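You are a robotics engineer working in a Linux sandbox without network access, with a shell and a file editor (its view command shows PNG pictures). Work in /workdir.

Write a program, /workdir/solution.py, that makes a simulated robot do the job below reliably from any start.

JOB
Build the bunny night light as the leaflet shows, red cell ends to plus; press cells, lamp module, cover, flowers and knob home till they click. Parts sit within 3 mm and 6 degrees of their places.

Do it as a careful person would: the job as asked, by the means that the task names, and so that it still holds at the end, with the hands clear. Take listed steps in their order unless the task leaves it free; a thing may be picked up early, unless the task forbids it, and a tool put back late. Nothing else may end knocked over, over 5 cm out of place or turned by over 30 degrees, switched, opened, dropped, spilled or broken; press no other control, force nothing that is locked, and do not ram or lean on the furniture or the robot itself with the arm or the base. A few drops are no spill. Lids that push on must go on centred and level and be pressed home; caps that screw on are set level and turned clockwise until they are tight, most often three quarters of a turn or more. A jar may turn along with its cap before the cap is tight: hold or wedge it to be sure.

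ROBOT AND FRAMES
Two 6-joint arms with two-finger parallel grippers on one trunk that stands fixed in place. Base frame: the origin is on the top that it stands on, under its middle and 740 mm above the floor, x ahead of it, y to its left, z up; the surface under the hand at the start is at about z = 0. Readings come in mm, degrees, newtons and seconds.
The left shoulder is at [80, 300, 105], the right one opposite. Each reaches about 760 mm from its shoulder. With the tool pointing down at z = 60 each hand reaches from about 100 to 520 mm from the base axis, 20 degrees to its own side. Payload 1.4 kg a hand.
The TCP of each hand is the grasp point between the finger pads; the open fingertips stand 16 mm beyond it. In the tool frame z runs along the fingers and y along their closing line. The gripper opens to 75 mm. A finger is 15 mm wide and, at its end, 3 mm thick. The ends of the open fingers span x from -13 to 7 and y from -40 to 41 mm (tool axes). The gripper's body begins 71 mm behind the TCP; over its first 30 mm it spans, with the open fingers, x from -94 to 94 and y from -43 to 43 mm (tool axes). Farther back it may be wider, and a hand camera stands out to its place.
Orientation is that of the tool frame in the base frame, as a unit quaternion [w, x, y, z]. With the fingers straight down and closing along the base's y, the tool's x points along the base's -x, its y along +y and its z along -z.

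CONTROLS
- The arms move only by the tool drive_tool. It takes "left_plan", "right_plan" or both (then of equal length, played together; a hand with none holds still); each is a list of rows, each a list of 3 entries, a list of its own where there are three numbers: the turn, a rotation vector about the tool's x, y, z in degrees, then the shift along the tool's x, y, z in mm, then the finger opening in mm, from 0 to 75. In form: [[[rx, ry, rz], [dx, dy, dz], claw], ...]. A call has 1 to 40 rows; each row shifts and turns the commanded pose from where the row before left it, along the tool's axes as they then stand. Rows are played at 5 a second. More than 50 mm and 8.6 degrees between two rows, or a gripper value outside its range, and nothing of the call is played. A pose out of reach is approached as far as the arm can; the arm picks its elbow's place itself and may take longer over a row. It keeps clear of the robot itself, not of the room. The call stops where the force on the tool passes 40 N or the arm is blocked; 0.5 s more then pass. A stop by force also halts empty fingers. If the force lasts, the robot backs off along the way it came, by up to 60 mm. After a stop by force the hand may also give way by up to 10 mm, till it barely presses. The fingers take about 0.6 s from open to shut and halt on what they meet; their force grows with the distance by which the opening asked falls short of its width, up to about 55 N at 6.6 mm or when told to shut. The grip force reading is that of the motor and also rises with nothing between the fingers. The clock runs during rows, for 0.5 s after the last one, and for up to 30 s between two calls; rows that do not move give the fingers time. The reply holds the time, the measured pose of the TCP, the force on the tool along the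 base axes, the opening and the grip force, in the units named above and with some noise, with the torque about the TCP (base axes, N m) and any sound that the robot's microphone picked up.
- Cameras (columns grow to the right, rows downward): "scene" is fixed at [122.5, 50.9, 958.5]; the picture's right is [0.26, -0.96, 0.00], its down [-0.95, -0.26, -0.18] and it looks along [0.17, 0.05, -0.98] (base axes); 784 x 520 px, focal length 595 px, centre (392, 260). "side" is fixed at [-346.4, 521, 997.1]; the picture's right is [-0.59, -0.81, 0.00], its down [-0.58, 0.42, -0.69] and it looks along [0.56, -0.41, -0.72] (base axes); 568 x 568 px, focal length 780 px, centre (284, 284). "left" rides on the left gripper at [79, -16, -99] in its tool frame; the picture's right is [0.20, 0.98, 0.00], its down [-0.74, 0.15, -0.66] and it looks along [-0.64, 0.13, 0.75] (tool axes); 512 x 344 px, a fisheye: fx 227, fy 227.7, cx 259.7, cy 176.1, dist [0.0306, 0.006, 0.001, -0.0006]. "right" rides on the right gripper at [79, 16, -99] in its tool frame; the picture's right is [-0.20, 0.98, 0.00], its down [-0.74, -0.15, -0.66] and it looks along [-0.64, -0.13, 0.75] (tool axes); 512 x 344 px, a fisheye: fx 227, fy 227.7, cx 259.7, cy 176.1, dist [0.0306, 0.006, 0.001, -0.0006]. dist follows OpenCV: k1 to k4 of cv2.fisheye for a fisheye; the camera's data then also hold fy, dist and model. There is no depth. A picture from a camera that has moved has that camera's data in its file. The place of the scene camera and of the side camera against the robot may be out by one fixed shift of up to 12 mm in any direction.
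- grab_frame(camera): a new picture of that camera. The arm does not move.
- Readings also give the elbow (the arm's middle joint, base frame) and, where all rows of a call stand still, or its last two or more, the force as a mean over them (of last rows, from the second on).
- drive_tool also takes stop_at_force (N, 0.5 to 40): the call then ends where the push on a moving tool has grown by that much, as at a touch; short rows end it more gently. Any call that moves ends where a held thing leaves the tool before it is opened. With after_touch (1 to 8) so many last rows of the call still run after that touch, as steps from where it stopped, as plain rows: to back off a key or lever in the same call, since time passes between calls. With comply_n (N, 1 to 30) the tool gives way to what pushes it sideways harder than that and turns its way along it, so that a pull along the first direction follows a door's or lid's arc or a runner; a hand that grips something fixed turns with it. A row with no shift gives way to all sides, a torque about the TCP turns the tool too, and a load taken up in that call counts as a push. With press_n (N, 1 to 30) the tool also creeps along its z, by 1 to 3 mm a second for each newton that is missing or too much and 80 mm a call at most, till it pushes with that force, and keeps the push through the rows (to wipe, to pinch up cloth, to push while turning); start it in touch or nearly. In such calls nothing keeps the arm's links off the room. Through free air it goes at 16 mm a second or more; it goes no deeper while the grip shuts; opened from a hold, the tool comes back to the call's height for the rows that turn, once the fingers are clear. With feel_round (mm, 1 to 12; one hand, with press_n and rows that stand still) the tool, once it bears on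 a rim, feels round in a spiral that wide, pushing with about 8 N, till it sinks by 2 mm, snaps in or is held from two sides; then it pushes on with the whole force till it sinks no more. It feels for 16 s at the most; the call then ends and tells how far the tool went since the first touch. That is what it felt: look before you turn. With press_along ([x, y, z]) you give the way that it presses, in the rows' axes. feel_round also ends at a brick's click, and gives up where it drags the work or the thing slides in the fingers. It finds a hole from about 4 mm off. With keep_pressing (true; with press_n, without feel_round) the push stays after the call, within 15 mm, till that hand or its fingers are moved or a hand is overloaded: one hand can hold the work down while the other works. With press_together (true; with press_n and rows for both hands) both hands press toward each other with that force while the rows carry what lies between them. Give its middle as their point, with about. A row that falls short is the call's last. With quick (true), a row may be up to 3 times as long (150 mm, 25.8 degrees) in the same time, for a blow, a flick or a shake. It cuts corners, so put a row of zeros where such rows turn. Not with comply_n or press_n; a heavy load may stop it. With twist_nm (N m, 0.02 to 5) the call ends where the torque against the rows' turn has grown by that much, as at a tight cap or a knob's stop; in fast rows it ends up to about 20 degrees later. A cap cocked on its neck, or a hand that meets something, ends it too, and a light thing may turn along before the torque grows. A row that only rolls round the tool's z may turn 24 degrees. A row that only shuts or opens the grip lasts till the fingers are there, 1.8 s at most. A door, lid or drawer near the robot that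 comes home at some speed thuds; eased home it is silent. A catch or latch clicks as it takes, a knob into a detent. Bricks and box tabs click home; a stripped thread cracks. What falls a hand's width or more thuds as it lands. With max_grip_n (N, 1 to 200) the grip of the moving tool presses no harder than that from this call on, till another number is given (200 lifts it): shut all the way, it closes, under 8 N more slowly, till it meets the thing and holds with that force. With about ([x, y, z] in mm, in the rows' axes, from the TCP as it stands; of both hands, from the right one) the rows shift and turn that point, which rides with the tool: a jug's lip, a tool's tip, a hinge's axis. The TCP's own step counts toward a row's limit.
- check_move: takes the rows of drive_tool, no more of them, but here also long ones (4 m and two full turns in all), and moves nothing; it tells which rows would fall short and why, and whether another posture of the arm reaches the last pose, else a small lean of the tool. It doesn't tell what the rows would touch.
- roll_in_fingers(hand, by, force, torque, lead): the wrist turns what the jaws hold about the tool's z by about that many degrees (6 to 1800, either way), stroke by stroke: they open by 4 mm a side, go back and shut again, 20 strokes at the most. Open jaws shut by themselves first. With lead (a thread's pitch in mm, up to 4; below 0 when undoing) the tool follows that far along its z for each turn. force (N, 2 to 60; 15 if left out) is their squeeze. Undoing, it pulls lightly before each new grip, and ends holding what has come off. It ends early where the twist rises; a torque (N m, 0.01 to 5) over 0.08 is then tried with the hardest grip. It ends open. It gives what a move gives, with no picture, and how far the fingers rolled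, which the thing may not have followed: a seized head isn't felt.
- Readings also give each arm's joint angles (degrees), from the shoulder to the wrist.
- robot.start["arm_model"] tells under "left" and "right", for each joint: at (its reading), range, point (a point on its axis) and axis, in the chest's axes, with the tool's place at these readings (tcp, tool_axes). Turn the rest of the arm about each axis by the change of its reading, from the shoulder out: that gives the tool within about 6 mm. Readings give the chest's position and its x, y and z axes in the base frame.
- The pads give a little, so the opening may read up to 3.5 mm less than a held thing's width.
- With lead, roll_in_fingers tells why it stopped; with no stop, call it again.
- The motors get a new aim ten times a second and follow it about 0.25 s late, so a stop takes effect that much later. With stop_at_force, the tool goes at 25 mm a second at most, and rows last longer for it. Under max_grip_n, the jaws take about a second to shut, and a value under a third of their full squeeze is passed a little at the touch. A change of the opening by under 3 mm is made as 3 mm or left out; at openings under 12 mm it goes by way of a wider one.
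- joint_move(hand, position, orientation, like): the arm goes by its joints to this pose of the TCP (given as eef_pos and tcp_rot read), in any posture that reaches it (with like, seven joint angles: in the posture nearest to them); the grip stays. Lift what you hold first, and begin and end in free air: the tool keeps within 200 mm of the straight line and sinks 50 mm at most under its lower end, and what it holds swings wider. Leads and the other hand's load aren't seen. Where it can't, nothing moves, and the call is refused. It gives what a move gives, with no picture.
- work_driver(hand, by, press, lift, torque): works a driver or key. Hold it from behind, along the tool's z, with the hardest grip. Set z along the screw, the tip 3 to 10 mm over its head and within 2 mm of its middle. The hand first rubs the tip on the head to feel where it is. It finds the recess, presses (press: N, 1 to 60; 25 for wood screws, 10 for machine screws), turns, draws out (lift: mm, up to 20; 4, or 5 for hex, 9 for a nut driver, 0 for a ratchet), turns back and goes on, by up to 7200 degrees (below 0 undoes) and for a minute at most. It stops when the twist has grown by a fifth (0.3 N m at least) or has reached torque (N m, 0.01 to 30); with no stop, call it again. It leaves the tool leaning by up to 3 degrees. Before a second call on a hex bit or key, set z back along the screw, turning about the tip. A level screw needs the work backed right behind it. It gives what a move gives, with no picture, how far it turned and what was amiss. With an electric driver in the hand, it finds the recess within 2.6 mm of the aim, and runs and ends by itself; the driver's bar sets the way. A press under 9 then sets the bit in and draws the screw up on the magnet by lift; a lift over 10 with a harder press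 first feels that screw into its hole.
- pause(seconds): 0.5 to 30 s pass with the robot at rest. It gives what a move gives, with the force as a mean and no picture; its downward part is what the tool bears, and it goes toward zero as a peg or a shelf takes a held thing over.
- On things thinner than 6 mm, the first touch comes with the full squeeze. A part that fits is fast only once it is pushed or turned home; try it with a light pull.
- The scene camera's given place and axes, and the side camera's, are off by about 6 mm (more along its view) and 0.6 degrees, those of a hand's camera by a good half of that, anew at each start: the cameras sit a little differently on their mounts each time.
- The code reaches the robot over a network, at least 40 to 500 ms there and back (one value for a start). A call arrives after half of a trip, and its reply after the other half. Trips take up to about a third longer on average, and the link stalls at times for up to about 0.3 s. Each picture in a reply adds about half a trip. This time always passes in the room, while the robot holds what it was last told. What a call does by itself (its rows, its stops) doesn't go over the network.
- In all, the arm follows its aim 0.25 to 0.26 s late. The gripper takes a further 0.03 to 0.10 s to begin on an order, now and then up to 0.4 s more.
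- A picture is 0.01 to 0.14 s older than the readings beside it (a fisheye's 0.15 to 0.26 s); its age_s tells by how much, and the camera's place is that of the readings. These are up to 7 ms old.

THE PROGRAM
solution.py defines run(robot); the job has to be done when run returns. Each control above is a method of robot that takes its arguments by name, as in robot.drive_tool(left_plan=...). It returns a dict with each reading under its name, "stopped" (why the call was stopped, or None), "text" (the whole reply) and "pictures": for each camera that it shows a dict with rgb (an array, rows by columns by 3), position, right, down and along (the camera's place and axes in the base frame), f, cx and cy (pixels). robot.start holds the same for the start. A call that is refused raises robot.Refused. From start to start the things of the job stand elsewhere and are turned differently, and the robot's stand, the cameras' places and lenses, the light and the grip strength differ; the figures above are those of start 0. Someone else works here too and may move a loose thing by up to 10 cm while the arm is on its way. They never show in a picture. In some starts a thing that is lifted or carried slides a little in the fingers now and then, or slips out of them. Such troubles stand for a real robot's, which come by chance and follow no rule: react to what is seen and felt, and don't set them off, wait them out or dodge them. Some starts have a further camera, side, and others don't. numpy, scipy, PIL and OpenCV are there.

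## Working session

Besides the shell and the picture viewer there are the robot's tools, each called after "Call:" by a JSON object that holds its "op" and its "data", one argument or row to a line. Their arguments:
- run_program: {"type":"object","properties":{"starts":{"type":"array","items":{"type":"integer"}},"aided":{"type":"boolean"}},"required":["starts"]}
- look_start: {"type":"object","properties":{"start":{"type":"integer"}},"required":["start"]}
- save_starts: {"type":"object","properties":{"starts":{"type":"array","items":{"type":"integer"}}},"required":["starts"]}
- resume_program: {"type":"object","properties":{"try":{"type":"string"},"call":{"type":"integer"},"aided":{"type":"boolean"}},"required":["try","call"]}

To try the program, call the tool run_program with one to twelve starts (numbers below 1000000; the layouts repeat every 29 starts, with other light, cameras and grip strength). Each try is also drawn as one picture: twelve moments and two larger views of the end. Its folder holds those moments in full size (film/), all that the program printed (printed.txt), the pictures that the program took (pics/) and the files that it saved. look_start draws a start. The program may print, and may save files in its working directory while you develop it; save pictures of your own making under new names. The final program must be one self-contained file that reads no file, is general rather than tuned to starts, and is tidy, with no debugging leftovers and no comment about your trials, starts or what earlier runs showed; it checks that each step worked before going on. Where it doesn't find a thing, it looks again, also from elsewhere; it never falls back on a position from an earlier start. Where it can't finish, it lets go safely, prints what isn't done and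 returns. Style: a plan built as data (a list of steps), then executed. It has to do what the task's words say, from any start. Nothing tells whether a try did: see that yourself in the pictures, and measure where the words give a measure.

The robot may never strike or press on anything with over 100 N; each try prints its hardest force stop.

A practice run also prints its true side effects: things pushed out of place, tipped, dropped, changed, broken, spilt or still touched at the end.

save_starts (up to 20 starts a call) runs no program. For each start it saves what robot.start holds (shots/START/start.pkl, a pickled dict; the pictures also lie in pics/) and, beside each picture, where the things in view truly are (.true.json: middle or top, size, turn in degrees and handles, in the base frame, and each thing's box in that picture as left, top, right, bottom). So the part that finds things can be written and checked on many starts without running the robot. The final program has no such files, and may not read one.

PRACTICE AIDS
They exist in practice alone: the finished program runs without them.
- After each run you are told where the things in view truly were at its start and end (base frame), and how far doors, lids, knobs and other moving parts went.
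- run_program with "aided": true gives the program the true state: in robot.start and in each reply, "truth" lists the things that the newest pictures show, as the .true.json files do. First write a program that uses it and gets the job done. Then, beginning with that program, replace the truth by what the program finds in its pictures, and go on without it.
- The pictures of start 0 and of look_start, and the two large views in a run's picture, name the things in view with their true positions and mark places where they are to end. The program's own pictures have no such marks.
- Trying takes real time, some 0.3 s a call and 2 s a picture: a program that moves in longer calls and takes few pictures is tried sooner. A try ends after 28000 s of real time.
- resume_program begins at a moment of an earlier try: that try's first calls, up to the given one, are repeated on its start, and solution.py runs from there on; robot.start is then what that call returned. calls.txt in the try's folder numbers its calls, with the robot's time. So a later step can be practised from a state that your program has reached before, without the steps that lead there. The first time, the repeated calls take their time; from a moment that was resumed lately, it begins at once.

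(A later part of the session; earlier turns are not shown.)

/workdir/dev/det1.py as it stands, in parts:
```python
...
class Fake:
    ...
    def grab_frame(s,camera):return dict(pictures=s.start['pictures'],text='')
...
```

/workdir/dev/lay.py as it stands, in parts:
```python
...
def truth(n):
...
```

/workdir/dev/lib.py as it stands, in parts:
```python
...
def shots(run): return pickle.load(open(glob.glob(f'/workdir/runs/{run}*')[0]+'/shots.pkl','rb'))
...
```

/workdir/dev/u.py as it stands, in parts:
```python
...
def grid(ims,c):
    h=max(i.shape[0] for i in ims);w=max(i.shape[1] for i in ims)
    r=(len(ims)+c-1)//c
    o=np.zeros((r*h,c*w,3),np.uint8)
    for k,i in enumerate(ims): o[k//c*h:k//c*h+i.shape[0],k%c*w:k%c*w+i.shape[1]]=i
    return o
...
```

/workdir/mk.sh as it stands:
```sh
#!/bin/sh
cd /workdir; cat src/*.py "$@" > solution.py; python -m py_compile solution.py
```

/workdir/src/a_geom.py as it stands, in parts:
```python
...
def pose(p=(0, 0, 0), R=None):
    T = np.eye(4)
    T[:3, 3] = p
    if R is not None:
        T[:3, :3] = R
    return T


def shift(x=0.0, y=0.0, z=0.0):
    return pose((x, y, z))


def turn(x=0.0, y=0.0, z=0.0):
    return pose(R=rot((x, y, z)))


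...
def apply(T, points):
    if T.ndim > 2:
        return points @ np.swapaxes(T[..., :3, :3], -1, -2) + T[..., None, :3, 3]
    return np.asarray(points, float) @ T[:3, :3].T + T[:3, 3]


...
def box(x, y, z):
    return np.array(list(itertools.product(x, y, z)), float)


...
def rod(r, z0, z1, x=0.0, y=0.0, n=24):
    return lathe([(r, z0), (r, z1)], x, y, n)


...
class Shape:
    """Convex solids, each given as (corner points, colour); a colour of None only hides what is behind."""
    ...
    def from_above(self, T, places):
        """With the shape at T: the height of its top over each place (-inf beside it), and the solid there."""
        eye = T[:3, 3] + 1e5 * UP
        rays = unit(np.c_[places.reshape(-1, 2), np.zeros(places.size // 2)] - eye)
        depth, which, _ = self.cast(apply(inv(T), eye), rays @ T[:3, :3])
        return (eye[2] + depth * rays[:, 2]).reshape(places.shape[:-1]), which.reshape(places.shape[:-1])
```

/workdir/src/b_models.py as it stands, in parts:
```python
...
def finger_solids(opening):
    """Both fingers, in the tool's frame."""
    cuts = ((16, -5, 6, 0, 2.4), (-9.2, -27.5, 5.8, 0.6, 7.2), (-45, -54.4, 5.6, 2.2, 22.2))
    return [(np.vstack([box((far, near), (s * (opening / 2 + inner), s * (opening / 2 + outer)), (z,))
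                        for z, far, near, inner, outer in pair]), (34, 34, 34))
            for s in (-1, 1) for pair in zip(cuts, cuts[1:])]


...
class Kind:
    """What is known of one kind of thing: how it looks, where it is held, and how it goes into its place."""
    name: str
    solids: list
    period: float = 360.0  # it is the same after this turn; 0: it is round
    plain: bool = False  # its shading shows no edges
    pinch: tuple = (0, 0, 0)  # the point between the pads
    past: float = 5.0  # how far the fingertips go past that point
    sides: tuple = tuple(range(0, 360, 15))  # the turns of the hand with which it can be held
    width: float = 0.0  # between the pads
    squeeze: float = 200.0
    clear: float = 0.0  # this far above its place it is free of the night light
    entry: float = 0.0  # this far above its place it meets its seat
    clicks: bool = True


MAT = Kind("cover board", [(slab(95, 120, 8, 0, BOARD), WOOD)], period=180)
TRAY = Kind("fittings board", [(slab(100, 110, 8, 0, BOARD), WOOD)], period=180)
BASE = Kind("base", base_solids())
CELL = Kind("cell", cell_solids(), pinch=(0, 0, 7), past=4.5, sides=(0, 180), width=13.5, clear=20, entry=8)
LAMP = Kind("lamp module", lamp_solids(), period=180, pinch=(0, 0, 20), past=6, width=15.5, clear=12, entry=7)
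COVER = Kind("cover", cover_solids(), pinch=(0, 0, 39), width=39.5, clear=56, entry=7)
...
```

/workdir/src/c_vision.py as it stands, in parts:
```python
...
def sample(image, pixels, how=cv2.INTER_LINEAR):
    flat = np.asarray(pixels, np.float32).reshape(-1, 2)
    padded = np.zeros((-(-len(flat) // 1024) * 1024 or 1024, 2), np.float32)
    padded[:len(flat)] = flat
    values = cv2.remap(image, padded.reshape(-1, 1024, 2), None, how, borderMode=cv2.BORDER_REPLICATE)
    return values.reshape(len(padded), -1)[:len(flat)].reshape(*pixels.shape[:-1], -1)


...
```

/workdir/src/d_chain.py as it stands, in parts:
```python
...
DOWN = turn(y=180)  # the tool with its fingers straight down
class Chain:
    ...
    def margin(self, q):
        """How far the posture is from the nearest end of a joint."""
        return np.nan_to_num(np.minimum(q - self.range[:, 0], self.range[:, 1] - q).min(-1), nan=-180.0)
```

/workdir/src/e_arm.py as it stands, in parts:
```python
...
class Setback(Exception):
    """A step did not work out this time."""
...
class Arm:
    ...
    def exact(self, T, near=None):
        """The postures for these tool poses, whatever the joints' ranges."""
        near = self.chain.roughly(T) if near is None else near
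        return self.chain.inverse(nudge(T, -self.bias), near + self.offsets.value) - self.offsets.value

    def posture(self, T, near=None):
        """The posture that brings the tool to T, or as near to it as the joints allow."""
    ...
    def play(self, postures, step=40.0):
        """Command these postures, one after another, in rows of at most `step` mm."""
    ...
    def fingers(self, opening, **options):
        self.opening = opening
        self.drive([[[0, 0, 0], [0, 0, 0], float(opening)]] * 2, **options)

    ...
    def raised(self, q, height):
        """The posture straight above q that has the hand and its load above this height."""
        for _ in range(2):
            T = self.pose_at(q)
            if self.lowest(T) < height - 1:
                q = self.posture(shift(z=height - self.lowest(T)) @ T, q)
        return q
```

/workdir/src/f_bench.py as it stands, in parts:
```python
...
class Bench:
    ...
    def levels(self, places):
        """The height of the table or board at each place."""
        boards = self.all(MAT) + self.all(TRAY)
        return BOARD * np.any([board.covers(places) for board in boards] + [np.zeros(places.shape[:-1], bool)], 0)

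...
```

View /workdir/start0/pics/000_scene.png

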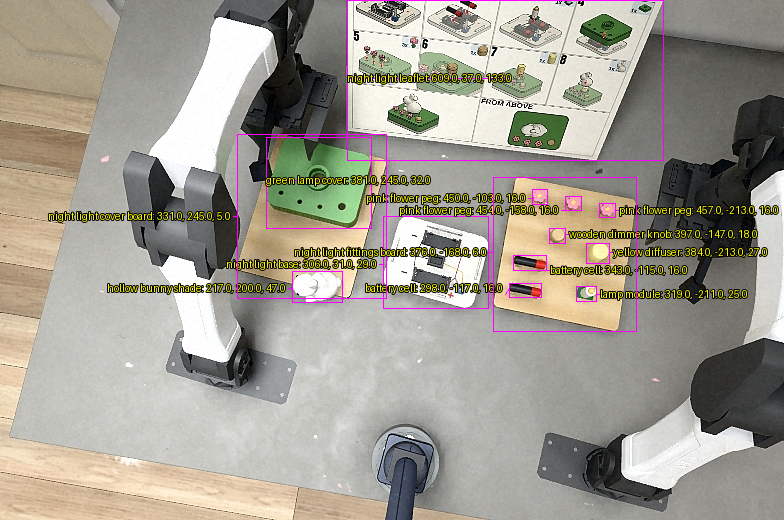

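```bash
cd /workdir/dev && cat > t.py <<'E'
from lay import *
for n in range(0,29,3):
    t=truth(n);print(n,'tray',t['fittingsboard'][0]['yaw'],'knob',t['knob'][0]['yaw'],'dif',t['diffuser'][0]['yaw'],'flo',[x['yaw'] for x in t['peg']],'lamp',t['module'][0]['yaw'],'cells',[x['yaw'] for x in t['cell']])
print(truth(0)['knob'][0]);print(truth(0)['shade'][0]);print(truth(0)['leaflet'][0])
a=ld('../shots/0/pics/000_side.png');b=ld('../shots/5/pics/000_side.png')
L=shots('011_start2')['views'];print([(i,v['tag']) for i,v in enumerate(L) if 'knob' in v['tag']])
i=[i for i,v in enumerate(L) if 'knob' in v['tag']][0]
sv(grid([up(a,1.3),up(np.ascontiguousarray(L[i+1]['pic']['rgb'][60:344,110:400][::-1,::-1]),2.6)],2))
E
python t.py; ls ../runs/011_start2 ../runs/011_start2/film
```

```text
0 tray -87.0 knob -87.0 dif -85.0 flo [-87.0, -87.0, -87.0] lamp -87.0 cells [-87.0, -87.0]
3 tray -98.0 knob -98.0 dif -96.0 flo [-98.0, -98.0, -98.0] lamp -98.0 cells [-98.0, -98.0]
6 tray -128.0 knob -128.0 dif -126.0 flo [-128.0, -128.0, -128.0] lamp -128.0 cells [-128.0, -128.0]
9 tray -86.0 knob -86.0 dif -85.0 flo [-86.0, -86.0, -86.0] lamp -86.0 cells [-86.0, -86.0]
12 tray -91.0 knob -91.0 dif -89.0 flo [-91.0, -91.0, -91.0] lamp -91.0 cells [-91.0, -91.0]
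15 tray -88.0 knob -88.0 dif -87.0 flo [-88.0, -88.0, -88.0] lamp -88.0 cells [-88.0, -88.0]
18 tray -80.0 knob -80.0 dif -79.0 flo [-80.0, -80.0, -80.0] lamp -80.0 cells [-80.0, -80.0]
21 tray -83.0 knob -83.0 dif -81.0 flo [-83.0, -83.0, -83.0] lamp -83.0 cells [-83.0, -83.0]
24 tray -87.0 knob -87.0 dif -86.0 flo [-87.0, -87.0, -87.0] lamp -87.0 cells [-87.0, -87.0]
27 tray -95.0 knob -95.0 dif -93.0 flo [-95.0, -95.0, -95.0] lamp -95.0 cells [-95.0, -95.0]
{'name': 'wooden dimmer knob', 'centre': [397.0, -147.0, 18.0], 'size': [22.0, 22.0, 17.0], 'yaw': -87.0, 'tilt': 0, 'foot_top_z': [9.0, 26.0], 'box': [393, 61, 422, 91]}
{'name': 'hollow bunny shade', 'centre': [217.0, 200.0, 47.0], 'size': [75.0, 45.0, 77.0], 'yaw': -71.0, 'tilt': 0, 'foot_top_z': [9.0, 86.0]}
{'name': 'night light leaflet', 'centre': [609.0, 37.0, 133.0], 'size': [420.0, 193.0, 265.0], 'yaw': -82.0, 'tilt': 0, 'foot_top_z': [0.0, 265.0], 'box': [341, 95, 527, 408]}
[(36, 'over knob')]
../runs/011_start2:
calls.txt
film
film.png
pics
printed.txt
shots.pkl
solution.py

../runs/011_start2/film:
00_0s.png
01_19s.png
02_36s.png
03_66s.png
04_95s.png
05_121s.png
06_146s.png
07_166s.png
08_213s.png
09_271s.png
10_314s.png
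11_379s.png
```

View /workdir/dev/v.png

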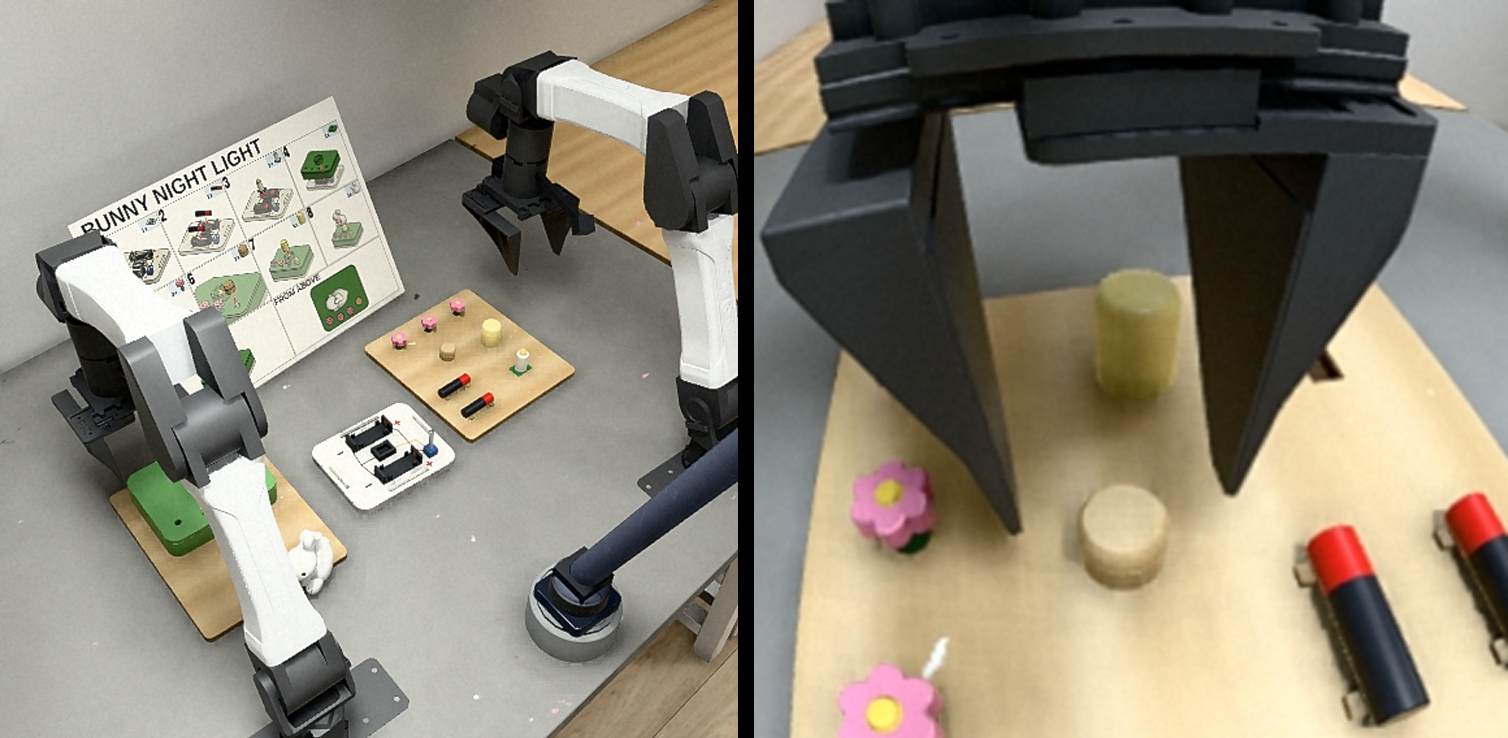

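```bash
cd /workdir && cat > src/g_ways.py <<'E'


# ----------------------------------------------------------------------------
# Planning: which arm takes a thing, and how it holds it.
# ----------------------------------------------------------------------------

LEANS = ((0, 10, -10), (20, 30, -20), (40, 50, -30, -40), (45, 55, 60, 70, 80, 90, -45, -50, -55, -60, -70, -80, -90))
FIXTURES = Shape([(rod(52, 0, 45), None), (rod(30, 0, 400), None)] + [(rod(55, 0, 200, 60, y), None) for y in (300, -300)])
PALM = box(np.linspace(-94, 105, 11), np.linspace(-65, 65, 7), (-71, -130))


@functools.lru_cache
def finger_points(opening):
    """Points all along the edges of the fingers."""
    ends = Shape(finger_solids(opening)).ends
    return np.unique(np.linspace(ends[:, 0], ends[:, 1], 9).reshape(-1, 3).round(1), axis=0)


class Relief:
    """A map of the heights of all that stands on the table."""
    CELL = 1.5

    def __init__(self, things):
        grid = np.dstack(np.mgrid[AREA[0, 0]:AREA[1, 0]:self.CELL, AREA[0, 1]:AREA[1, 1]:self.CELL])
        self.heights = np.zeros(grid.shape[:2], np.float32)
        for shape, T in [(FIXTURES, np.eye(4))] + [(thing.shape, thing.T) for thing in things]:
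            points = apply(T, shape.points)[:, :2]
            near = ((grid >= points.min(0)) & (grid <= points.max(0))).all(-1)
            self.heights[near] = np.maximum(self.heights[near], shape.from_above(T, grid[near])[0])

    def above(self, points, margin):
        """How high these points lie over the highest ground within the margin."""
        disc = cv2.getStructuringElement(cv2.MORPH_ELLIPSE, (2 * round(margin / self.CELL) + 1,) * 2)
        cells = (points[..., 1::-1] - AREA[0, ::-1]) / self.CELL
        return points[..., 2] - sample(cv2.dilate(self.heights, disc), cells, cv2.INTER_NEAREST)[..., 0]


@dataclass
class Way:
    """One way to take a thing somewhere."""
    effort: float
    arm: Arm = None
    hold: np.ndarray = None  # the tool's pose in the thing's frame
    spin: np.ndarray = None  # the turn with which the thing goes into its place


class Planner:
    def __init__(self, bench, random, whim):
        """`whim` is the size of a random part of each effort, so that a new attempt goes another way."""
        self.bench, self.relief, self.random, self.whim = bench, Relief(bench.standing), random, whim

    def effort(self, arm, T, opening, lift):
        """How hard it is to have the tool at each of these poses and to lift it from there; inf where it can't."""
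        room = np.minimum(self.relief.above(apply(T, finger_points(opening)), 1.5).min(-1) - 1,
                          self.relief.above(apply(T, PALM), 12).min(-1) - 3)
        effort, free = np.full(room.shape, np.inf), room > 0
        if free.any():
            T = T[free]
            tight = self.relief.above(apply(T, finger_points(opening)), 4.5).min(-1) < 0
            low = arm.exact(T)
            margins = arm.chain.margin(low), arm.chain.margin(arm.exact(shift(z=lift) @ T, np.nan_to_num(low)))
            total = (0.5 * np.degrees(np.arccos(np.clip(-T[:, 2, 2], -1, 1))) + 12 * tight + 2 * np.maximum(2 - room[free], 0)
                     + 0.4 * np.maximum(15 - margins[0], 0) + np.maximum(6 - margins[1], 0) + np.maximum(low[:, 2] - 140, 0))
            effort[free] = np.where((margins[0] > 4) & (margins[1] > -4), total, np.inf)
        return effort

    def ways(self, arm, kind, start, goal, holds, favours):
        """The best of these holds for taking a thing from `start` (None: it is in the hand) to `goal`."""
        spins = np.array([turn(z=angle) for angle in np.arange(0, 360, kind.period or 30)])
        effort = favours + self.whim * self.random.random(len(holds))
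        if start is not None:
            effort = effort + self.effort(arm, start @ holds, kind.opening, 20)
        holds, effort = holds[effort < np.inf], effort[effort < np.inf]
        if not len(holds):
            return Way(np.inf)
        effort = effort[:, None] + self.effort(arm, goal @ spins @ holds[:, None], kind.width + 8, kind.clear)
        effort += self.whim * self.random.random(effort.shape)
        i, j = np.unravel_index(effort.argmin(), effort.shape)
        return Way(effort[i, j], arm, holds[i], spins[j])

    def best(self, kind, start, goal, batches=LEANS):
        """The easiest way to take a thing from one pose to another, with either arm."""
        way = Way(np.inf)
        for leans in batches:
            options = list(itertools.product((0, 2.5), kind.sides, leans))
            holds = np.array([shift(*kind.pinch) @ shift(z=rise) @ turn(z=side) @ turn(y=-lean) @ DOWN @ shift(z=kind.past - 16)
                              for rise, side, lean in options])
            for arm in self.bench.arms.values():
                favours = np.array([2.0 * rise + 4 * (arm is not self.bench.busy) for rise, _, _ in options])
                way = min(way, self.ways(arm, kind, start, goal, holds, favours), key=lambda w: w.effort)
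            if way.effort < 25 + self.whim:
                break
        return way

    def clearings(self, thing):
        """Poses, in a random order, at which the thing can stand free on the table or on a board."""
        for _ in range(3000):
            T = shift(*self.random.uniform((140, -300), (430, 300))) @ turn(z=self.random.uniform(0, 360))
            level = float(self.bench.levels(T[:3, 3]))
            under = apply(shift(z=level) @ T, np.linspace(0, thing.outer * (1, 1, 0), 6))
            if self.relief.above(under, 15).min() > -1.5 and self.relief.above(under, 0).max() < 1.5:
                yield shift(z=level) @ T

    def detour(self, thing, goal):
        """Where to set a thing down on its way to a goal that no single hold reaches, and the way there."""
        choices = []
        for spot in itertools.islice(self.clearings(thing), 60):
            onward = self.best(thing.kind, spot, goal, LEANS[:2])
            if onward.effort < np.inf:
                way = self.best(thing.kind, thing.T, spot)
                choices += [(way.effort + onward.effort, spot, way)] * bool(way.effort < np.inf)
            if len(choices) >= 6:
                break
        if not choices:
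            raise Setback("neither arm can bring the %s to its place" % thing.name)
        return min(choices, key=lambda choice: choice[0])[1:]
E
python - <<'E'
import re
p='/workdir/src/b_models.py';s=open(p).read()
s=s.replace('''    clicks: bool = True

''','''    clicks: bool = True

    @property
    def opening(self):
        """How wide the fingers open to take it."""
        return min(75.0, 1.2 * self.width + 16)

''',1);open(p,'w').write(s)
E
cat > dev/hook.py <<'E'
import pickle,time
np.set_printoptions(precision=1,suppress=True,linewidth=170)
LOG={'views':[],'calls':[]}
class Spy:
    def __init__(s,robot):
        s.rb=robot;s.start=robot.start;s.Refused=robot.Refused;s.truth={};s.n=0;s.t=robot.start.get('t',0);s.upd(robot.start);s.last=robot.start
    def upd(s,r):
        if r.get('truth'):
            s.now=r['truth']
            for n in {t['name'] for t in r['truth']}: s.truth[n]=[t for t in r['truth'] if t['name']==n]
    def __getattr__(s,name):
        def f(**k):
            r=getattr(s.rb,name)(**k);s.upd(r);s.n+=1;s.t=r.get('t',s.t)
            if name!='grab_frame':
                s.last=r
                ex=[l for l in r['text'].split('\n') if not l.startswith(('left_','right_','chest','t:')) and 'joints allow' not in l]
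                if ex:print('  !!',s.n,s.t,[e[:200] for e in ex])
            else: s.pic=r['pictures'][k['camera']];s.cam=k['camera']
            return r
        return f
def dump(): pickle.dump(LOG,open('shots.pkl','wb'))
def tool(p,yaw=0,tilt=0): return pose(p)@turn(z=yaw)@turn(y=-tilt)@DOWN
E
cat > dev/e5.py <<'E'
def run(robot):
    rb=Spy(robot);b=Bench(rb)
    for h,a in b.arms.items():
        s=1 if h=='left' else -1
        q=a.posture(tool((180,s*500,190),s*60,20));a.play([a.raised(x,110) for x in np.linspace(a.q,q,6)]+[q,q]);print(h,a.T[:3,3],a.q)
    LOG['pics']={c:rb.grab_frame(camera=c)['pictures'][c] for c in b.cameras};LOG['q']={h:a.q for h,a in b.arms.items()};LOG['start']=robot.start;LOG['truth']=rb.truth
    dump()
E
./mk.sh dev/hook.py dev/e5.py
```

```text
(no output)
```

Call:
{"op": "run_program", "data": {
  "starts": [4,5,8,13,14,17,21,23,24,26,11,22],
  "aided": true
}}

```text
start 4: the program crashed; ended at 0 s after 1 calls; force stops 0; side effects: none; picture: runs/012_start4/film.png
truly, at the start (base frame, mm): night light base middle [333.0, 78.0, 29.0], turned -94.0 degrees; yellow diffuser middle [367.0, -181.0, 27.0], turned -91.0 degrees; hollow bunny shade middle [287.0, 230.0, 47.0], turned -41.0 degrees; battery cell middle [292.0, -77.0, 16.0], turned -93.0 degrees; battery cell middle [336.0, -79.0, 16.0], turned -93.0 degrees; lamp module middle [302.0, -173.0, 25.0], turned -93.0 degrees; green lamp cover middle [482.0, 384.0, 30.0], turned -1.0 degrees; wooden dimmer knob middle [387.0, -117.0, 18.0], turned -93.0 degrees; pink flower peg middle [445.0, -79.0, 16.0], turned -93.0 degrees; pink flower peg middle [442.0, -134.0, 16.0], turned -93.0 degrees; pink flower peg middle [439.0, -189.0, 16.0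], turned -93.0 degrees; night light cover board middle [398.0, 306.0, 5.0], turned -89.0 degrees; night light fittings board middle [364.0, -136.0, 6.0], turned -93.0 degrees; night light leaflet middle [648.0, -5.0, 133.0], turned -86.0 degrees
truly, at the end (base frame, mm): night light base middle [333.0, 78.0, 29.0], turned -94.0 degrees; yellow diffuser middle [367.0, -181.0, 27.0], turned -91.0 degrees; hollow bunny shade middle [287.0, 230.0, 47.0], turned -41.0 degrees; battery cell middle [292.0, -77.0, 16.0], turned -93.0 degrees; battery cell middle [336.0, -79.0, 16.0], turned -93.0 degrees; lamp module middle [302.0, -173.0, 25.0], turned -93.0 degrees; green lamp cover middle [482.0, 384.0, 30.0], turned -1.0 degrees; wooden dimmer knob middle [387.0, -117.0, 18.0], turned -93.0 degrees; pink flower peg middle [445.0, -79.0, 16.0], turned -93.0 degrees; pink flower peg middle [442.0, -134.0, 16.0], turned -93.0 degrees; pink flower peg middle [439.0, -189.0, 16.0], turned -93.0 degrees; night light cover board middle [398.0, 306.0, 5.0], turned -89.0 degrees; night light fittings board middle [364.0, -136.0, 6.0], turned -93.0 degrees; night light leaflet middle [648.0, -5.0, 133.0], turned -86.0 degrees
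Traceback (most recent call last):
  File "solution.py", line 1252, in run
    q=a.posture(tool((180,s*500,190),s*60,20));a.play([a.raised(x,110) for x in np.linspace(a.q,q,6)]+[q,q]);print(h,a.T[:3,3],a.q)
                                               ~~~~~~^^^^^^^^^^^^^^^^^^^^^^^^^^^^^^^^^^^^^^^^^^^^^^^^^^^^^^^
  File "solution.py", line 824, in play
    self.drive([[rotvec(D).tolist(), D[:3, 3].tolist(), float(self.opening)] for D in moves])
    ~~~~~~~~~~^^^^^^^^^^^^^^^^^^^^^^^^^^^^^^^^^^^^^^^^^^^^^^^^^^^^^^^^^^^^^^^^^^^^^^^^^^^^^^^
  File "solution.py", line 803, in drive
    reply = self.robot.drive_tool(**{self.side + "_plan": rows}, **options)
  File "solution.py", line 1238, in f
    r=getattr(s.rb,name)(**k);s.upd(r);s.n+=1;s.t=r.get('t',s.t)
Refused: 75.1 is not a number from 0 to 75

start 5: the program ran to its end; ended at 8 s after 4 calls; force stops 0; side effects: none; picture: runs/012_start5/film.png
truly, at the start (base frame, mm): night light base middle [287.0, 31.0, 29.0], turned -87.0 degrees; yellow diffuser middle [345.0, -217.0, 27.0], turned -91.0 degrees; hollow bunny shade middle [177.0, 149.0, 38.0], turned 169.0 degrees; battery cell middle [271.0, -113.0, 16.0], turned -93.0 degrees; battery cell middle [316.0, -115.0, 16.0], turned -93.0 degrees; lamp module middle [281.0, -209.0, 25.0], turned -93.0 degrees; green lamp cover middle [374.0, 236.0, 32.0], turned -88.0 degrees; wooden dimmer knob middle [366.0, -153.0, 18.0], turned -93.0 degrees; pink flower peg middle [424.0, -116.0, 16.0], turned -93.0 degrees; pink flower peg middle [421.0, -171.0, 16.0], turned -93.0 degrees; pink flower peg middle [418.0, -226.0, 16.0], turned -93.0 degrees; night light cover board middle [324.0, 235.0, 5.0], turned -88.0 degrees; night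 light fittings board middle [343.0, -172.0, 6.0], turned -93.0 degrees; night light leaflet middle [589.0, 13.0, 133.0], turned -85.0 degrees
truly, at the end (base frame, mm): night light base middle [287.0, 31.0, 29.0], turned -87.0 degrees; yellow diffuser middle [345.0, -217.0, 27.0], turned -91.0 degrees; hollow bunny shade middle [177.0, 149.0, 38.0], turned 169.0 degrees; battery cell middle [271.0, -113.0, 16.0], turned -93.0 degrees; battery cell middle [316.0, -115.0, 16.0], turned -93.0 degrees; lamp module middle [281.0, -209.0, 25.0], turned -93.0 degrees; green lamp cover middle [374.0, 236.0, 32.0], turned -88.0 degrees; wooden dimmer knob middle [366.0, -153.0, 18.0], turned -93.0 degrees; pink flower peg middle [424.0, -116.0, 16.0], turned -93.0 degrees; pink flower peg middle [421.0, -171.0, 16.0], turned -93.0 degrees; pink flower peg middle [418.0, -226.0, 16.0], turned -93.0 degrees; night light cover board middle [324.0, 235.0, 5.0], turned -88.0 degrees; night light fittings board middle [343.0, -172.0, 6.0], turned -93.0 degrees
left [181.6 498.1 191. ] [-57.9 -14.8 101.9  73.5  91.2   1.6]
right [ 182.4 -499.9  190.8] [-58.  -14.4 101.7  73.3  91.3   2. ]

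start 8: the program ran to its end; ended at 7 s after 4 calls; force stops 0; side effects: none; picture: runs/012_start8/film.png
truly, at the start (base frame, mm): night light base middle [239.0, 96.0, 29.0], turned -97.0 degrees; yellow diffuser middle [296.0, -161.0, 27.0], turned -85.0 degrees; hollow bunny shade middle [235.0, 368.0, 47.0], turned 91.0 degrees; battery cell middle [210.0, -66.0, 16.0], turned -87.0 degrees; battery cell middle [255.0, -63.0, 16.0], turned -87.0 degrees; lamp module middle [231.0, -160.0, 25.0], turned -87.0 degrees; green lamp cover middle [349.0, 354.0, 32.0], turned -80.0 degrees; wooden dimmer knob middle [309.0, -95.0, 18.0], turned -87.0 degrees; pink flower peg middle [362.0, -52.0, 16.0], turned -87.0 degrees; pink flower peg middle [366.0, -106.0, 16.0], turned -87.0 degrees; pink flower peg middle [369.0, -161.0, 16.0], turned -87.0 degrees; night light cover board middle [290.0, 318.0, 5.0], turned -91.0 degrees; night light leaflet middle [582.0, 166.0, 133.0], turned -92.0 degrees; night light fittings board middle [288.0, -116.0, 6.0], turned -87.0 degrees
truly, at the end (base frame, mm): night light base middle [239.0, 96.0, 29.0], turned -97.0 degrees; yellow diffuser middle [296.0, -161.0, 27.0], turned -85.0 degrees; hollow bunny shade middle [235.0, 368.0, 47.0], turned 91.0 degrees; battery cell middle [210.0, -66.0, 16.0], turned -87.0 degrees; battery cell middle [255.0, -63.0, 16.0], turned -87.0 degrees; lamp module middle [231.0, -160.0, 25.0], turned -87.0 degrees; green lamp cover middle [349.0, 354.0, 32.0], turned -80.0 degrees; wooden dimmer knob middle [309.0, -95.0, 18.0], turned -87.0 degrees; pink flower peg middle [362.0, -52.0, 16.0], turned -87.0 degrees; pink flower peg middle [366.0, -106.0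, 16.0], turned -87.0 degrees; pink flower peg middle [369.0, -161.0, 16.0], turned -87.0 degrees; night light cover board middle [290.0, 318.0, 5.0], turned -91.0 degrees; night light fittings board middle [288.0, -116.0, 6.0], turned -87.0 degrees
left [181.6 499.9 191.6] [-58.2 -14.4 101.6  73.5  91.3   1.7]
right [ 180.  -499.3  190. ] [-58.4 -14.9 102.3  73.2  91.1   1.1]

start 13: the program ran to its end; ended at 7 s after 4 calls; force stops 0; side effects: none; picture: runs/012_start13/film.png
truly, at the start (base frame, mm): night light base middle [308.0, -14.0, 29.0], turned -94.0 degrees; yellow diffuser middle [342.0, -287.0, 27.0], turned -92.0 degrees; hollow bunny shade middle [268.0, 351.0, 19.0], turned 17.0 degrees; battery cell middle [269.0, -183.0, 16.0], turned -93.0 degrees; battery cell middle [314.0, -185.0, 16.0], turned -93.0 degrees; lamp module middle [278.0, -278.0, 25.0], turned -93.0 degrees; green lamp cover middle [288.0, 142.0, 32.0], turned -180.0 degrees; wooden dimmer knob middle [363.0, -223.0, 18.0], turned -93.0 degrees; pink flower peg middle [422.0, -187.0, 16.0], turned -93.0 degrees; pink flower peg middle [418.0, -242.0, 16.0], turned -93.0 degrees; pink flower peg middle [415.0, -297.0, 16.0], turned -93.0 degrees; night light fittings board middle [340.0, -242.0, 6.0], turned -93.0 degrees; night light cover board middle [372.0, 187.0, 5.0], turned -87.0 degrees; night light leaflet middle [627.0, -161.0, 133.0], turned -91.0 degrees
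truly, at the end (base frame, mm): night light base middle [308.0, -14.0, 29.0], turned -94.0 degrees; yellow diffuser middle [342.0, -287.0, 27.0], turned -92.0 degrees; hollow bunny shade middle [268.0, 351.0, 19.0], turned 17.0 degrees; battery cell middle [269.0, -183.0, 16.0], turned -93.0 degrees; battery cell middle [314.0, -185.0, 16.0], turned -93.0 degrees; lamp module middle [278.0, -278.0, 25.0], turned -93.0 degrees; green lamp cover middle [288.0, 142.0, 32.0], turned -180.0 degrees; wooden dimmer knob middle [363.0, -223.0, 18.0], turned -93.0 degrees; pink flower peg middle [422.0, -187.0, 16.0], turned -93.0 degrees; pink flower peg middle [418.0, -242.0, 16.0], turned -93.0 degrees; pink flower peg middle [415.0, -297.0, 16.0], turned -93.0 degrees; night light fittings board middle [340.0, -242.0, 6.0], turned -93.0 degrees; night light cover board middle [372.0, 187.0, 5.0], turned -87.0 degrees
left [180.4 499.4 190.4] [-58.  -14.8 102.1  73.3  91.9   2. ]
right [ 180.4 -498.9  190.5] [-58.2 -14.9 102.2  73.3  91.1   1. ]

start 14: the program crashed; ended at 0 s after 1 calls; force stops 0; side effects: none; picture: runs/012_start14/film.png
truly, at the start (base frame, mm): night light base middle [284.0, 49.0, 29.0], turned -91.0 degrees; yellow diffuser middle [338.0, -229.0, 27.0], turned -90.0 degrees; hollow bunny shade middle [180.0, 197.0, 43.0], turned 154.0 degrees; battery cell middle [262.0, -126.0, 16.0], turned -92.0 degrees; battery cell middle [307.0, -128.0, 16.0], turned -92.0 degrees; lamp module middle [274.0, -222.0, 25.0], turned -92.0 degrees; green lamp cover middle [390.0, 276.0, 32.0], turned -79.0 degrees; wooden dimmer knob middle [358.0, -165.0, 18.0], turned -92.0 degrees; pink flower peg middle [415.0, -127.0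, 16.0], turned -92.0 degrees; pink flower peg middle [413.0, -182.0, 16.0], turned -92.0 degrees; pink flower peg middle [411.0, -237.0, 16.0], turned -92.0 degrees; night light cover board middle [326.0, 242.0, 5.0], turned -91.0 degrees; night light fittings board middle [335.0, -184.0, 6.0], turned -92.0 degrees; night light leaflet middle [612.0, -21.0, 133.0], turned -93.0 degrees
truly, at the end (base frame, mm): night light base middle [284.0, 49.0, 29.0], turned -91.0 degrees; yellow diffuser middle [338.0, -229.0, 27.0], turned -90.0 degrees; hollow bunny shade middle [180.0, 197.0, 43.0], turned 154.0 degrees; battery cell middle [262.0, -126.0, 16.0], turned -92.0 degrees; battery cell middle [307.0, -128.0, 16.0], turned -92.0 degrees; lamp module middle [274.0, -222.0, 25.0], turned -92.0 degrees; green lamp cover middle [390.0, 276.0, 32.0], turned -79.0 degrees; wooden dimmer knob middle [358.0, -165.0, 18.0], turned -92.0 degrees; pink flower peg middle [415.0, -127.0, 16.0], turned -92.0 degrees; pink flower peg middle [413.0, -182.0, 16.0], turned -92.0 degrees; pink flower peg middle [411.0, -237.0, 16.0], turned -92.0 degrees; night light cover board middle [326.0, 242.0, 5.0], turned -91.0 degrees; night light fittings board middle [335.0, -184.0, 6.0], turned -92.0 degrees; night light leaflet middle [612.0, -21.0, 133.0], turned -93.0 degrees
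Traceback (most recent call last):
  File "solution.py", line 1252, in run
    q=a.posture(tool((180,s*500,190),s*60,20));a.play([a.raised(x,110) for x in np.linspace(a.q,q,6)]+[q,q]);print(h,a.T[:3,3],a.q)
                                               ~~~~~~^^^^^^^^^^^^^^^^^^^^^^^^^^^^^^^^^^^^^^^^^^^^^^^^^^^^^^^
  File "solution.py", line 824, in play
    self.drive([[rotvec(D).tolist(), D[:3, 3].tolist(), float(self.opening)] for D in moves])
    ~~~~~~~~~~^^^^^^^^^^^^^^^^^^^^^^^^^^^^^^^^^^^^^^^^^^^^^^^^^^^^^^^^^^^^^^^^^^^^^^^^^^^^^^^
  File "solution.py", line 803, in drive
    reply = self.robot.drive_tool(**{self.side + "_plan": rows}, **options)
  File "solution.py", line 1238, in f
    r=getattr(s.rb,name)(**k);s.upd(r);s.n+=1;s.t=r.get('t',s.t)
Refused: 75.1 is not a number from 0 to 75

start 17: the program ran to its end; ended at 8 s after 4 calls; force stops 0; side effects: none; picture: runs/012_start17/film.png
truly, at the start (base frame, mm): night light base middle [255.0, 57.0, 29.0], turned -166.0 degrees; yellow diffuser middle [390.0, -201.0, 27.0], turned -88.0 degrees; hollow bunny shade middle [307.0, 206.0, 47.0], turned 112.0 degrees; battery cell middle [310.0, -101.0, 16.0], turned -90.0 degrees; battery cell middle [355.0, -101.0, 16.0], turned -90.0 degrees; lamp module middle [325.0, -196.0, 25.0], turned -90.0 degrees; green lamp cover middle [403.0, 272.0, 32.0], turned -82.0 degrees; wooden dimmer knob middle [407.0, -136.0, 18.0], turned -90.0 degrees; pink flower peg middle [462.0, -96.0, 16.0], turned -90.0 degrees; pink flower peg middle [463.0, -151.0, 16.0], turned -90.0 degrees; pink flower peg middle [463.0, -206.0, 16.0], turned -90.0 degrees; night light cover board middle [354.0, 265.0, 5.0], turned -82.0 degrees; night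 light fittings board middle [385.0, -156.0, 6.0], turned -90.0 degrees; night light leaflet middle [644.0, 53.0, 133.0], turned -81.0 degrees
truly, at the end (base frame, mm): night light base middle [255.0, 57.0, 29.0], turned -166.0 degrees; yellow diffuser middle [390.0, -201.0, 27.0], turned -88.0 degrees; hollow bunny shade middle [307.0, 206.0, 47.0], turned 112.0 degrees; battery cell middle [310.0, -101.0, 16.0], turned -90.0 degrees; battery cell middle [355.0, -101.0, 16.0], turned -90.0 degrees; lamp module middle [325.0, -196.0, 25.0], turned -90.0 degrees; green lamp cover middle [403.0, 272.0, 32.0], turned -82.0 degrees; wooden dimmer knob middle [407.0, -136.0, 18.0], turned -90.0 degrees; pink flower peg middle [462.0, -96.0, 16.0], turned -90.0 degrees; pink flower peg middle [463.0, -151.0, 16.0], turned -90.0 degrees; pink flower peg middle [463.0, -206.0, 16.0], turned -90.0 degrees; night light cover board middle [354.0, 265.0, 5.0], turned -82.0 degrees
left [183.3 499.9 188.9] [-57.9 -14.5 102.2  72.8  91.1   1.7]
right [ 179.5 -502.4  188. ] [-58.7 -14.5 102.5  72.6  91.5   1.7]

start 21: the program ran to its end; ended at 7 s after 4 calls; force stops 0; side effects: none; picture: runs/012_start21/film.png
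truly, at the start (base frame, mm): night light base middle [302.0, 151.0, 29.0], turned -91.0 degrees; yellow diffuser middle [385.0, -97.0, 27.0], turned -81.0 degrees; hollow bunny shade middle [211.0, 298.0, 45.0], turned 154.0 degrees; battery cell middle [294.0, -7.0, 16.0], turned -83.0 degrees; battery cell middle [339.0, -2.0, 16.0], turned -83.0 degrees; lamp module middle [320.0, -100.0, 25.0], turned -83.0 degrees; green lamp cover middle [357.0, 488.0, 31.0], turned -109.0 degrees; wooden dimmer knob middle [395.0, -31.0, 18.0], turned -83.0 degrees; pink flower peg middle [446.0, 16.0, 16.0], turned -83.0 degrees; pink flower peg middle [452.0, -39.0, 16.0], turned -83.0 degrees; pink flower peg middle [458.0, -94.0, 16.0], turned -83.0 degrees; night light cover board middle [335.0, 380.0, 5.0], turned -83.0 degrees; night light leaflet middle [618.0, 252.0, 133.0], turned -86.0 degrees; night light fittings board middle [375.0, -53.0, 6.0], turned -83.0 degrees
truly, at the end (base frame, mm): night light base middle [302.0, 151.0, 29.0], turned -91.0 degrees; yellow diffuser middle [385.0, -97.0, 27.0], turned -81.0 degrees; hollow bunny shade middle [211.0, 298.0, 45.0], turned 154.0 degrees; battery cell middle [294.0, -7.0, 16.0], turned -83.0 degrees; battery cell middle [339.0, -2.0, 16.0], turned -83.0 degrees; lamp module middle [320.0, -100.0, 25.0], turned -83.0 degrees; green lamp cover middle [357.0, 488.0, 31.0], turned -109.0 degrees; wooden dimmer knob middle [395.0, -31.0, 18.0], turned -83.0 degrees; pink flower peg middle [446.0, 16.0, 16.0], turned -83.0 degrees; pink flower peg middle [452.0, -39.0, 16.0], turned -83.0 degrees; pink flower peg middle [458.0, -94.0, 16.0], turned -83.0 degrees; night light cover board middle [335.0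, 380.0, 5.0], turned -83.0 degrees
left [178.9 499.9 190.7] [-58.4 -14.8 102.1  73.3  91.5   1.5]
right [ 178.3 -498.8  189.1] [-58.4 -15.  102.6  73.2  91.5   1.3]

start 23: the program ran to its end; ended at 7 s after 4 calls; force stops 0; side effects: none; picture: runs/012_start23/film.png
truly, at the start (base frame, mm): night light base middle [326.0, 9.0, 29.0], turned -97.0 degrees; yellow diffuser middle [342.0, -247.0, 27.0], turned -98.0 degrees; hollow bunny shade middle [303.0, 182.0, 47.0], turned 39.0 degrees; battery cell middle [280.0, -135.0, 16.0], turned -100.0 degrees; battery cell middle [325.0, -142.0, 16.0], turned -100.0 degrees; lamp module middle [279.0, -231.0, 25.0], turned -100.0 degrees; green lamp cover middle [442.0, 187.0, 32.0], turned -97.0 degrees; wooden dimmer knob middle [370.0, -186.0, 18.0], turned -100.0 degrees; pink flower peg middle [432.0, -156.0, 16.0], turned -100.0 degrees; pink flower peg middle [422.0, -210.0, 16.0], turned -100.0 degrees; pink flower peg middle [413.0, -265.0, 16.0], turned -100.0 degrees; night light cover board middle [392.0, 194.0, 5.0], turned -97.0 degrees; night light fittings board middle [345.0, -202.0, 6.0], turned -100.0 degrees; night light leaflet middle [613.0, -21.0, 133.0], turned -95.0 degrees
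truly, at the end (base frame, mm): night light base middle [326.0, 9.0, 29.0], turned -97.0 degrees; yellow diffuser middle [342.0, -247.0, 27.0], turned -98.0 degrees; hollow bunny shade middle [303.0, 182.0, 47.0], turned 39.0 degrees; battery cell middle [280.0, -135.0, 16.0], turned -100.0 degrees; battery cell middle [325.0, -142.0, 16.0], turned -100.0 degrees; lamp module middle [279.0, -231.0, 25.0], turned -100.0 degrees; green lamp cover middle [442.0, 187.0, 32.0], turned -97.0 degrees; wooden dimmer knob middle [370.0, -186.0, 18.0], turned -100.0 degrees; pink flower peg middle [432.0, -156.0, 16.0], turned -100.0 degrees; pink flower peg middle [422.0, -210.0, 16.0], turned -100.0 degrees; pink flower peg middle [413.0, -265.0, 16.0], turned -100.0 degrees; night light fittings board middle [345.0, -202.0, 6.0], turned -100.0 degrees; night light cover board middle [392.0, 194.0, 5.0], turned -97.0 degrees
left [181.1 498.9 192.5] [-58.  -14.3 101.2  74.   91.2   0.9]
right [ 181.2 -499.   190. ] [-58.  -14.6 102.   73.4  91.1   1. ]

start 24: the program ran to its end; ended at 7 s after 4 calls; force stops 0; side effects: none; picture: runs/012_start24/film.png
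truly, at the start (base frame, mm): night light base middle [280.0, 70.0, 29.0], turned -96.0 degrees; yellow diffuser middle [340.0, -176.0, 27.0], turned -86.0 degrees; hollow bunny shade middle [258.0, 286.0, 47.0], turned -57.0 degrees; battery cell middle [256.0, -80.0, 16.0], turned -87.0 degrees; battery cell middle [301.0, -78.0, 16.0], turned -87.0 degrees; lamp module middle [275.0, -174.0, 25.0], turned -87.0 degrees; green lamp cover middle [375.0, 301.0, 32.0], turned -93.0 degrees; wooden dimmer knob middle [355.0, -110.0, 18.0], turned -87.0 degrees; pink flower peg middle [409.0, -68.0, 16.0], turned -87.0 degrees; pink flower peg middle [411.0, -123.0, 16.0], turned -87.0 degrees; pink flower peg middle [414.0, -178.0, 16.0], turned -87.0 degrees; night light cover board middle [325.0, 304.0, 5.0], turned -93.0 degrees; night light fittings board middle [334.0, -131.0, 6.0], turned -87.0 degrees; night light leaflet middle [611.0, 53.0, 133.0], turned -82.0 degrees
truly, at the end (base frame, mm): night light base middle [280.0, 70.0, 29.0], turned -96.0 degrees; yellow diffuser middle [340.0, -176.0, 27.0], turned -86.0 degrees; hollow bunny shade middle [258.0, 286.0, 47.0], turned -57.0 degrees; battery cell middle [256.0, -80.0, 16.0], turned -87.0 degrees; battery cell middle [301.0, -78.0, 16.0], turned -87.0 degrees; lamp module middle [275.0, -174.0, 25.0], turned -87.0 degrees; green lamp cover middle [375.0, 301.0, 32.0], turned -93.0 degrees; wooden dimmer knob middle [355.0, -110.0, 18.0], turned -87.0 degrees; pink flower peg middle [409.0, -68.0, 16.0], turned -87.0 degrees; pink flower peg middle [411.0, -123.0, 16.0], turned -87.0 degrees; pink flower peg middle [414.0, -178.0, 16.0], turned -87.0 degrees; night light cover board middle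 [325.0, 304.0, 5.0], turned -93.0 degrees; night light fittings board middle [334.0, -131.0, 6.0], turned -87.0 degrees
left [184.1 500.1 189.8] [-57.7 -14.2 101.8  73.1  91.    1.2]
right [ 178.5 -498.4  189.6] [-58.7 -15.  102.4  73.4  90.8   0.7]

start 26: the program ran to its end; ended at 7 s after 4 calls; force stops 0; side effects: none; picture: runs/012_start26/film.png
truly, at the start (base frame, mm): night light base middle [242.0, 35.0, 29.0], turned -92.0 degrees; yellow diffuser middle [275.0, -225.0, 27.0], turned -90.0 degrees; hollow bunny shade middle [194.0, 213.0, 47.0], turned 74.0 degrees; battery cell middle [199.0, -122.0, 16.0], turned -92.0 degrees; battery cell middle [244.0, -124.0, 16.0], turned -92.0 degrees; lamp module middle [211.0, -218.0, 25.0], turned -92.0 degrees; green lamp cover middle [358.0, 323.0, 32.0], turned 136.0 degrees; wooden dimmer knob middle [295.0, -161.0, 18.0], turned -92.0 degrees; pink flower peg middle [352.0, -123.0, 16.0], turned -92.0 degrees; pink flower peg middle [350.0, -178.0, 16.0], turned -92.0 degrees; pink flower peg middle [348.0, -233.0, 16.0], turned -92.0 degrees; night light cover board middle [315.0, 237.0, 5.0], turned -99.0 degrees; night light fittings board middle [272.0, -180.0, 6.0], turned -92.0 degrees; night light leaflet middle [581.0, 89.0, 133.0], turned -90.0 degrees
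truly, at the end (base frame, mm): night light base middle [242.0, 35.0, 29.0], turned -92.0 degrees; yellow diffuser middle [275.0, -225.0, 27.0], turned -90.0 degrees; hollow bunny shade middle [194.0, 213.0, 47.0], turned 74.0 degrees; battery cell middle [199.0, -122.0, 16.0], turned -92.0 degrees; battery cell middle [244.0, -124.0, 16.0], turned -92.0 degrees; lamp module middle [211.0, -218.0, 25.0], turned -92.0 degrees; green lamp cover middle [358.0, 323.0, 32.0], turned 136.0 degrees; wooden dimmer knob middle [295.0, -161.0, 18.0], turned -92.0 degrees; pink flower peg middle [352.0, -123.0, 16.0], turned -92.0 degrees; pink flower peg middle [350.0, -178.0, 16.0], turned -92.0 degrees; pink flower peg middle [348.0, -233.0, 16.0], turned -92.0 degrees; night light cover board middle [315.0, 237.0, 5.0], turned -99.0 degrees; night light fittings board middle [272.0, -180.0, 6.0], turned -92.0 degrees
left [181.2 500.2 191.5] [-58.2 -14.3 101.5  73.6  91.    0.7]
right [ 179.9 -500.3  190.4] [-58.4 -14.4 101.8  73.5  91.3   1.5]

start 11: the program ran to its end; ended at 8 s after 4 calls; force stops 0; side effects: none; picture: runs/012_start11/film.png
truly, at the start (base frame, mm): night light base middle [245.0, 104.0, 29.0], turned -92.0 degrees; yellow diffuser middle [287.0, -162.0, 27.0], turned -92.0 degrees; hollow bunny shade middle [157.0, 248.0, 44.0], turned 174.0 degrees; battery cell middle [213.0, -57.0, 16.0], turned -94.0 degrees; battery cell middle [258.0, -59.0, 16.0], turned -94.0 degrees; lamp module middle [222.0, -152.0, 25.0], turned -94.0 degrees; green lamp cover middle [380.0, 413.0, 30.0], turned -1.0 degrees; wooden dimmer knob middle [308.0, -98.0, 18.0], turned -94.0 degrees; pink flower peg middle [366.0, -61.0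, 16.0], turned -94.0 degrees; pink flower peg middle [363.0, -116.0, 16.0], turned -94.0 degrees; pink flower peg middle [359.0, -171.0, 16.0], turned -94.0 degrees; night light cover board middle [313.0, 319.0, 5.0], turned -98.0 degrees; night light fittings board middle [285.0, -116.0, 6.0], turned -94.0 degrees; night light leaflet middle [567.0, 113.0, 133.0], turned -94.0 degrees
truly, at the end (base frame, mm): night light base middle [245.0, 104.0, 29.0], turned -92.0 degrees; yellow diffuser middle [287.0, -162.0, 27.0], turned -92.0 degrees; hollow bunny shade middle [157.0, 248.0, 44.0], turned 174.0 degrees; battery cell middle [213.0, -57.0, 16.0], turned -94.0 degrees; battery cell middle [258.0, -59.0, 16.0], turned -94.0 degrees; lamp module middle [222.0, -152.0, 25.0], turned -94.0 degrees; green lamp cover middle [380.0, 413.0, 30.0], turned -1.0 degrees; wooden dimmer knob middle [308.0, -98.0, 18.0], turned -94.0 degrees; pink flower peg middle [366.0, -61.0, 16.0], turned -94.0 degrees; pink flower peg middle [363.0, -116.0, 16.0], turned -94.0 degrees; pink flower peg middle [359.0, -171.0, 16.0], turned -94.0 degrees; night light cover board middle [313.0, 319.0, 5.0], turned -98.0 degrees; night light fittings board middle [285.0, -116.0, 6.0], turned -94.0 degrees
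left [180.4 500.5 190.2] [-58.3 -14.5 101.9  73.2  91.5   1.5]
right [ 179.7 -500.4  190.3] [-58.4 -14.5 101.9  73.4  91.4   1.6]

start 22: the program ran to its end; ended at 8 s after 4 calls; force stops 0; side effects: none; picture: runs/012_start22/film.png
truly, at the start (base frame, mm): night light base middle [268.0, 52.0, 29.0], turned -69.0 degrees; yellow diffuser middle [335.0, -230.0, 27.0], turned -91.0 degrees; hollow bunny shade middle [317.0, 367.0, 43.0], turned -90.0 degrees; battery cell middle [261.0, -126.0, 16.0], turned -93.0 degrees; battery cell middle [306.0, -128.0, 16.0], turned -93.0 degrees; lamp module middle [271.0, -222.0, 25.0], turned -93.0 degrees; green lamp cover middle [414.0, 247.0, 32.0], turned -93.0 degrees; wooden dimmer knob middle [356.0, -166.0, 18.0], turned -93.0 degrees; pink flower peg middle [414.0, -129.0, 16.0], turned -93.0 degrees; pink flower peg middle [411.0, -184.0, 16.0], turned -93.0 degrees; pink flower peg middle [408.0, -238.0, 16.0], turned -93.0 degrees; night light cover board middle [364.0, 249.0, 5.0], turned -93.0 degrees; night light fittings board middle [333.0, -185.0, 6.0], turned -93.0 degrees; night light leaflet middle [614.0, -43.0, 133.0], turned -91.0 degrees
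truly, at the end (base frame, mm): night light base middle [268.0, 52.0, 29.0], turned -69.0 degrees; yellow diffuser middle [335.0, -230.0, 27.0], turned -91.0 degrees; hollow bunny shade middle [317.0, 367.0, 43.0], turned -90.0 degrees; battery cell middle [261.0, -126.0, 16.0], turned -93.0 degrees; battery cell middle [306.0, -128.0, 16.0], turned -93.0 degrees; lamp module middle [271.0, -222.0, 25.0], turned -93.0 degrees; green lamp cover middle [414.0, 247.0, 32.0], turned -93.0 degrees; wooden dimmer knob middle [356.0, -166.0, 18.0], turned -93.0 degrees; pink flower peg middle [414.0, -129.0, 16.0], turned -93.0 degrees; pink flower peg middle [411.0, -184.0, 16.0], turned -93.0 degrees; pink flower peg middle [408.0, -238.0, 16.0], turned -93.0 degrees; night light cover board middle [364.0, 249.0, 5.0], turned -93.0 degrees; night light fittings board middle [333.0, -185.0, 6.0], turned -93.0 degrees
left [181.6 497.5 189.2] [-57.7 -14.9 102.5  73.2  91.4   1.7]
right [ 182.8 -499.5  191.3] [-57.7 -14.4 101.6  73.4  91.2   1. ]
```

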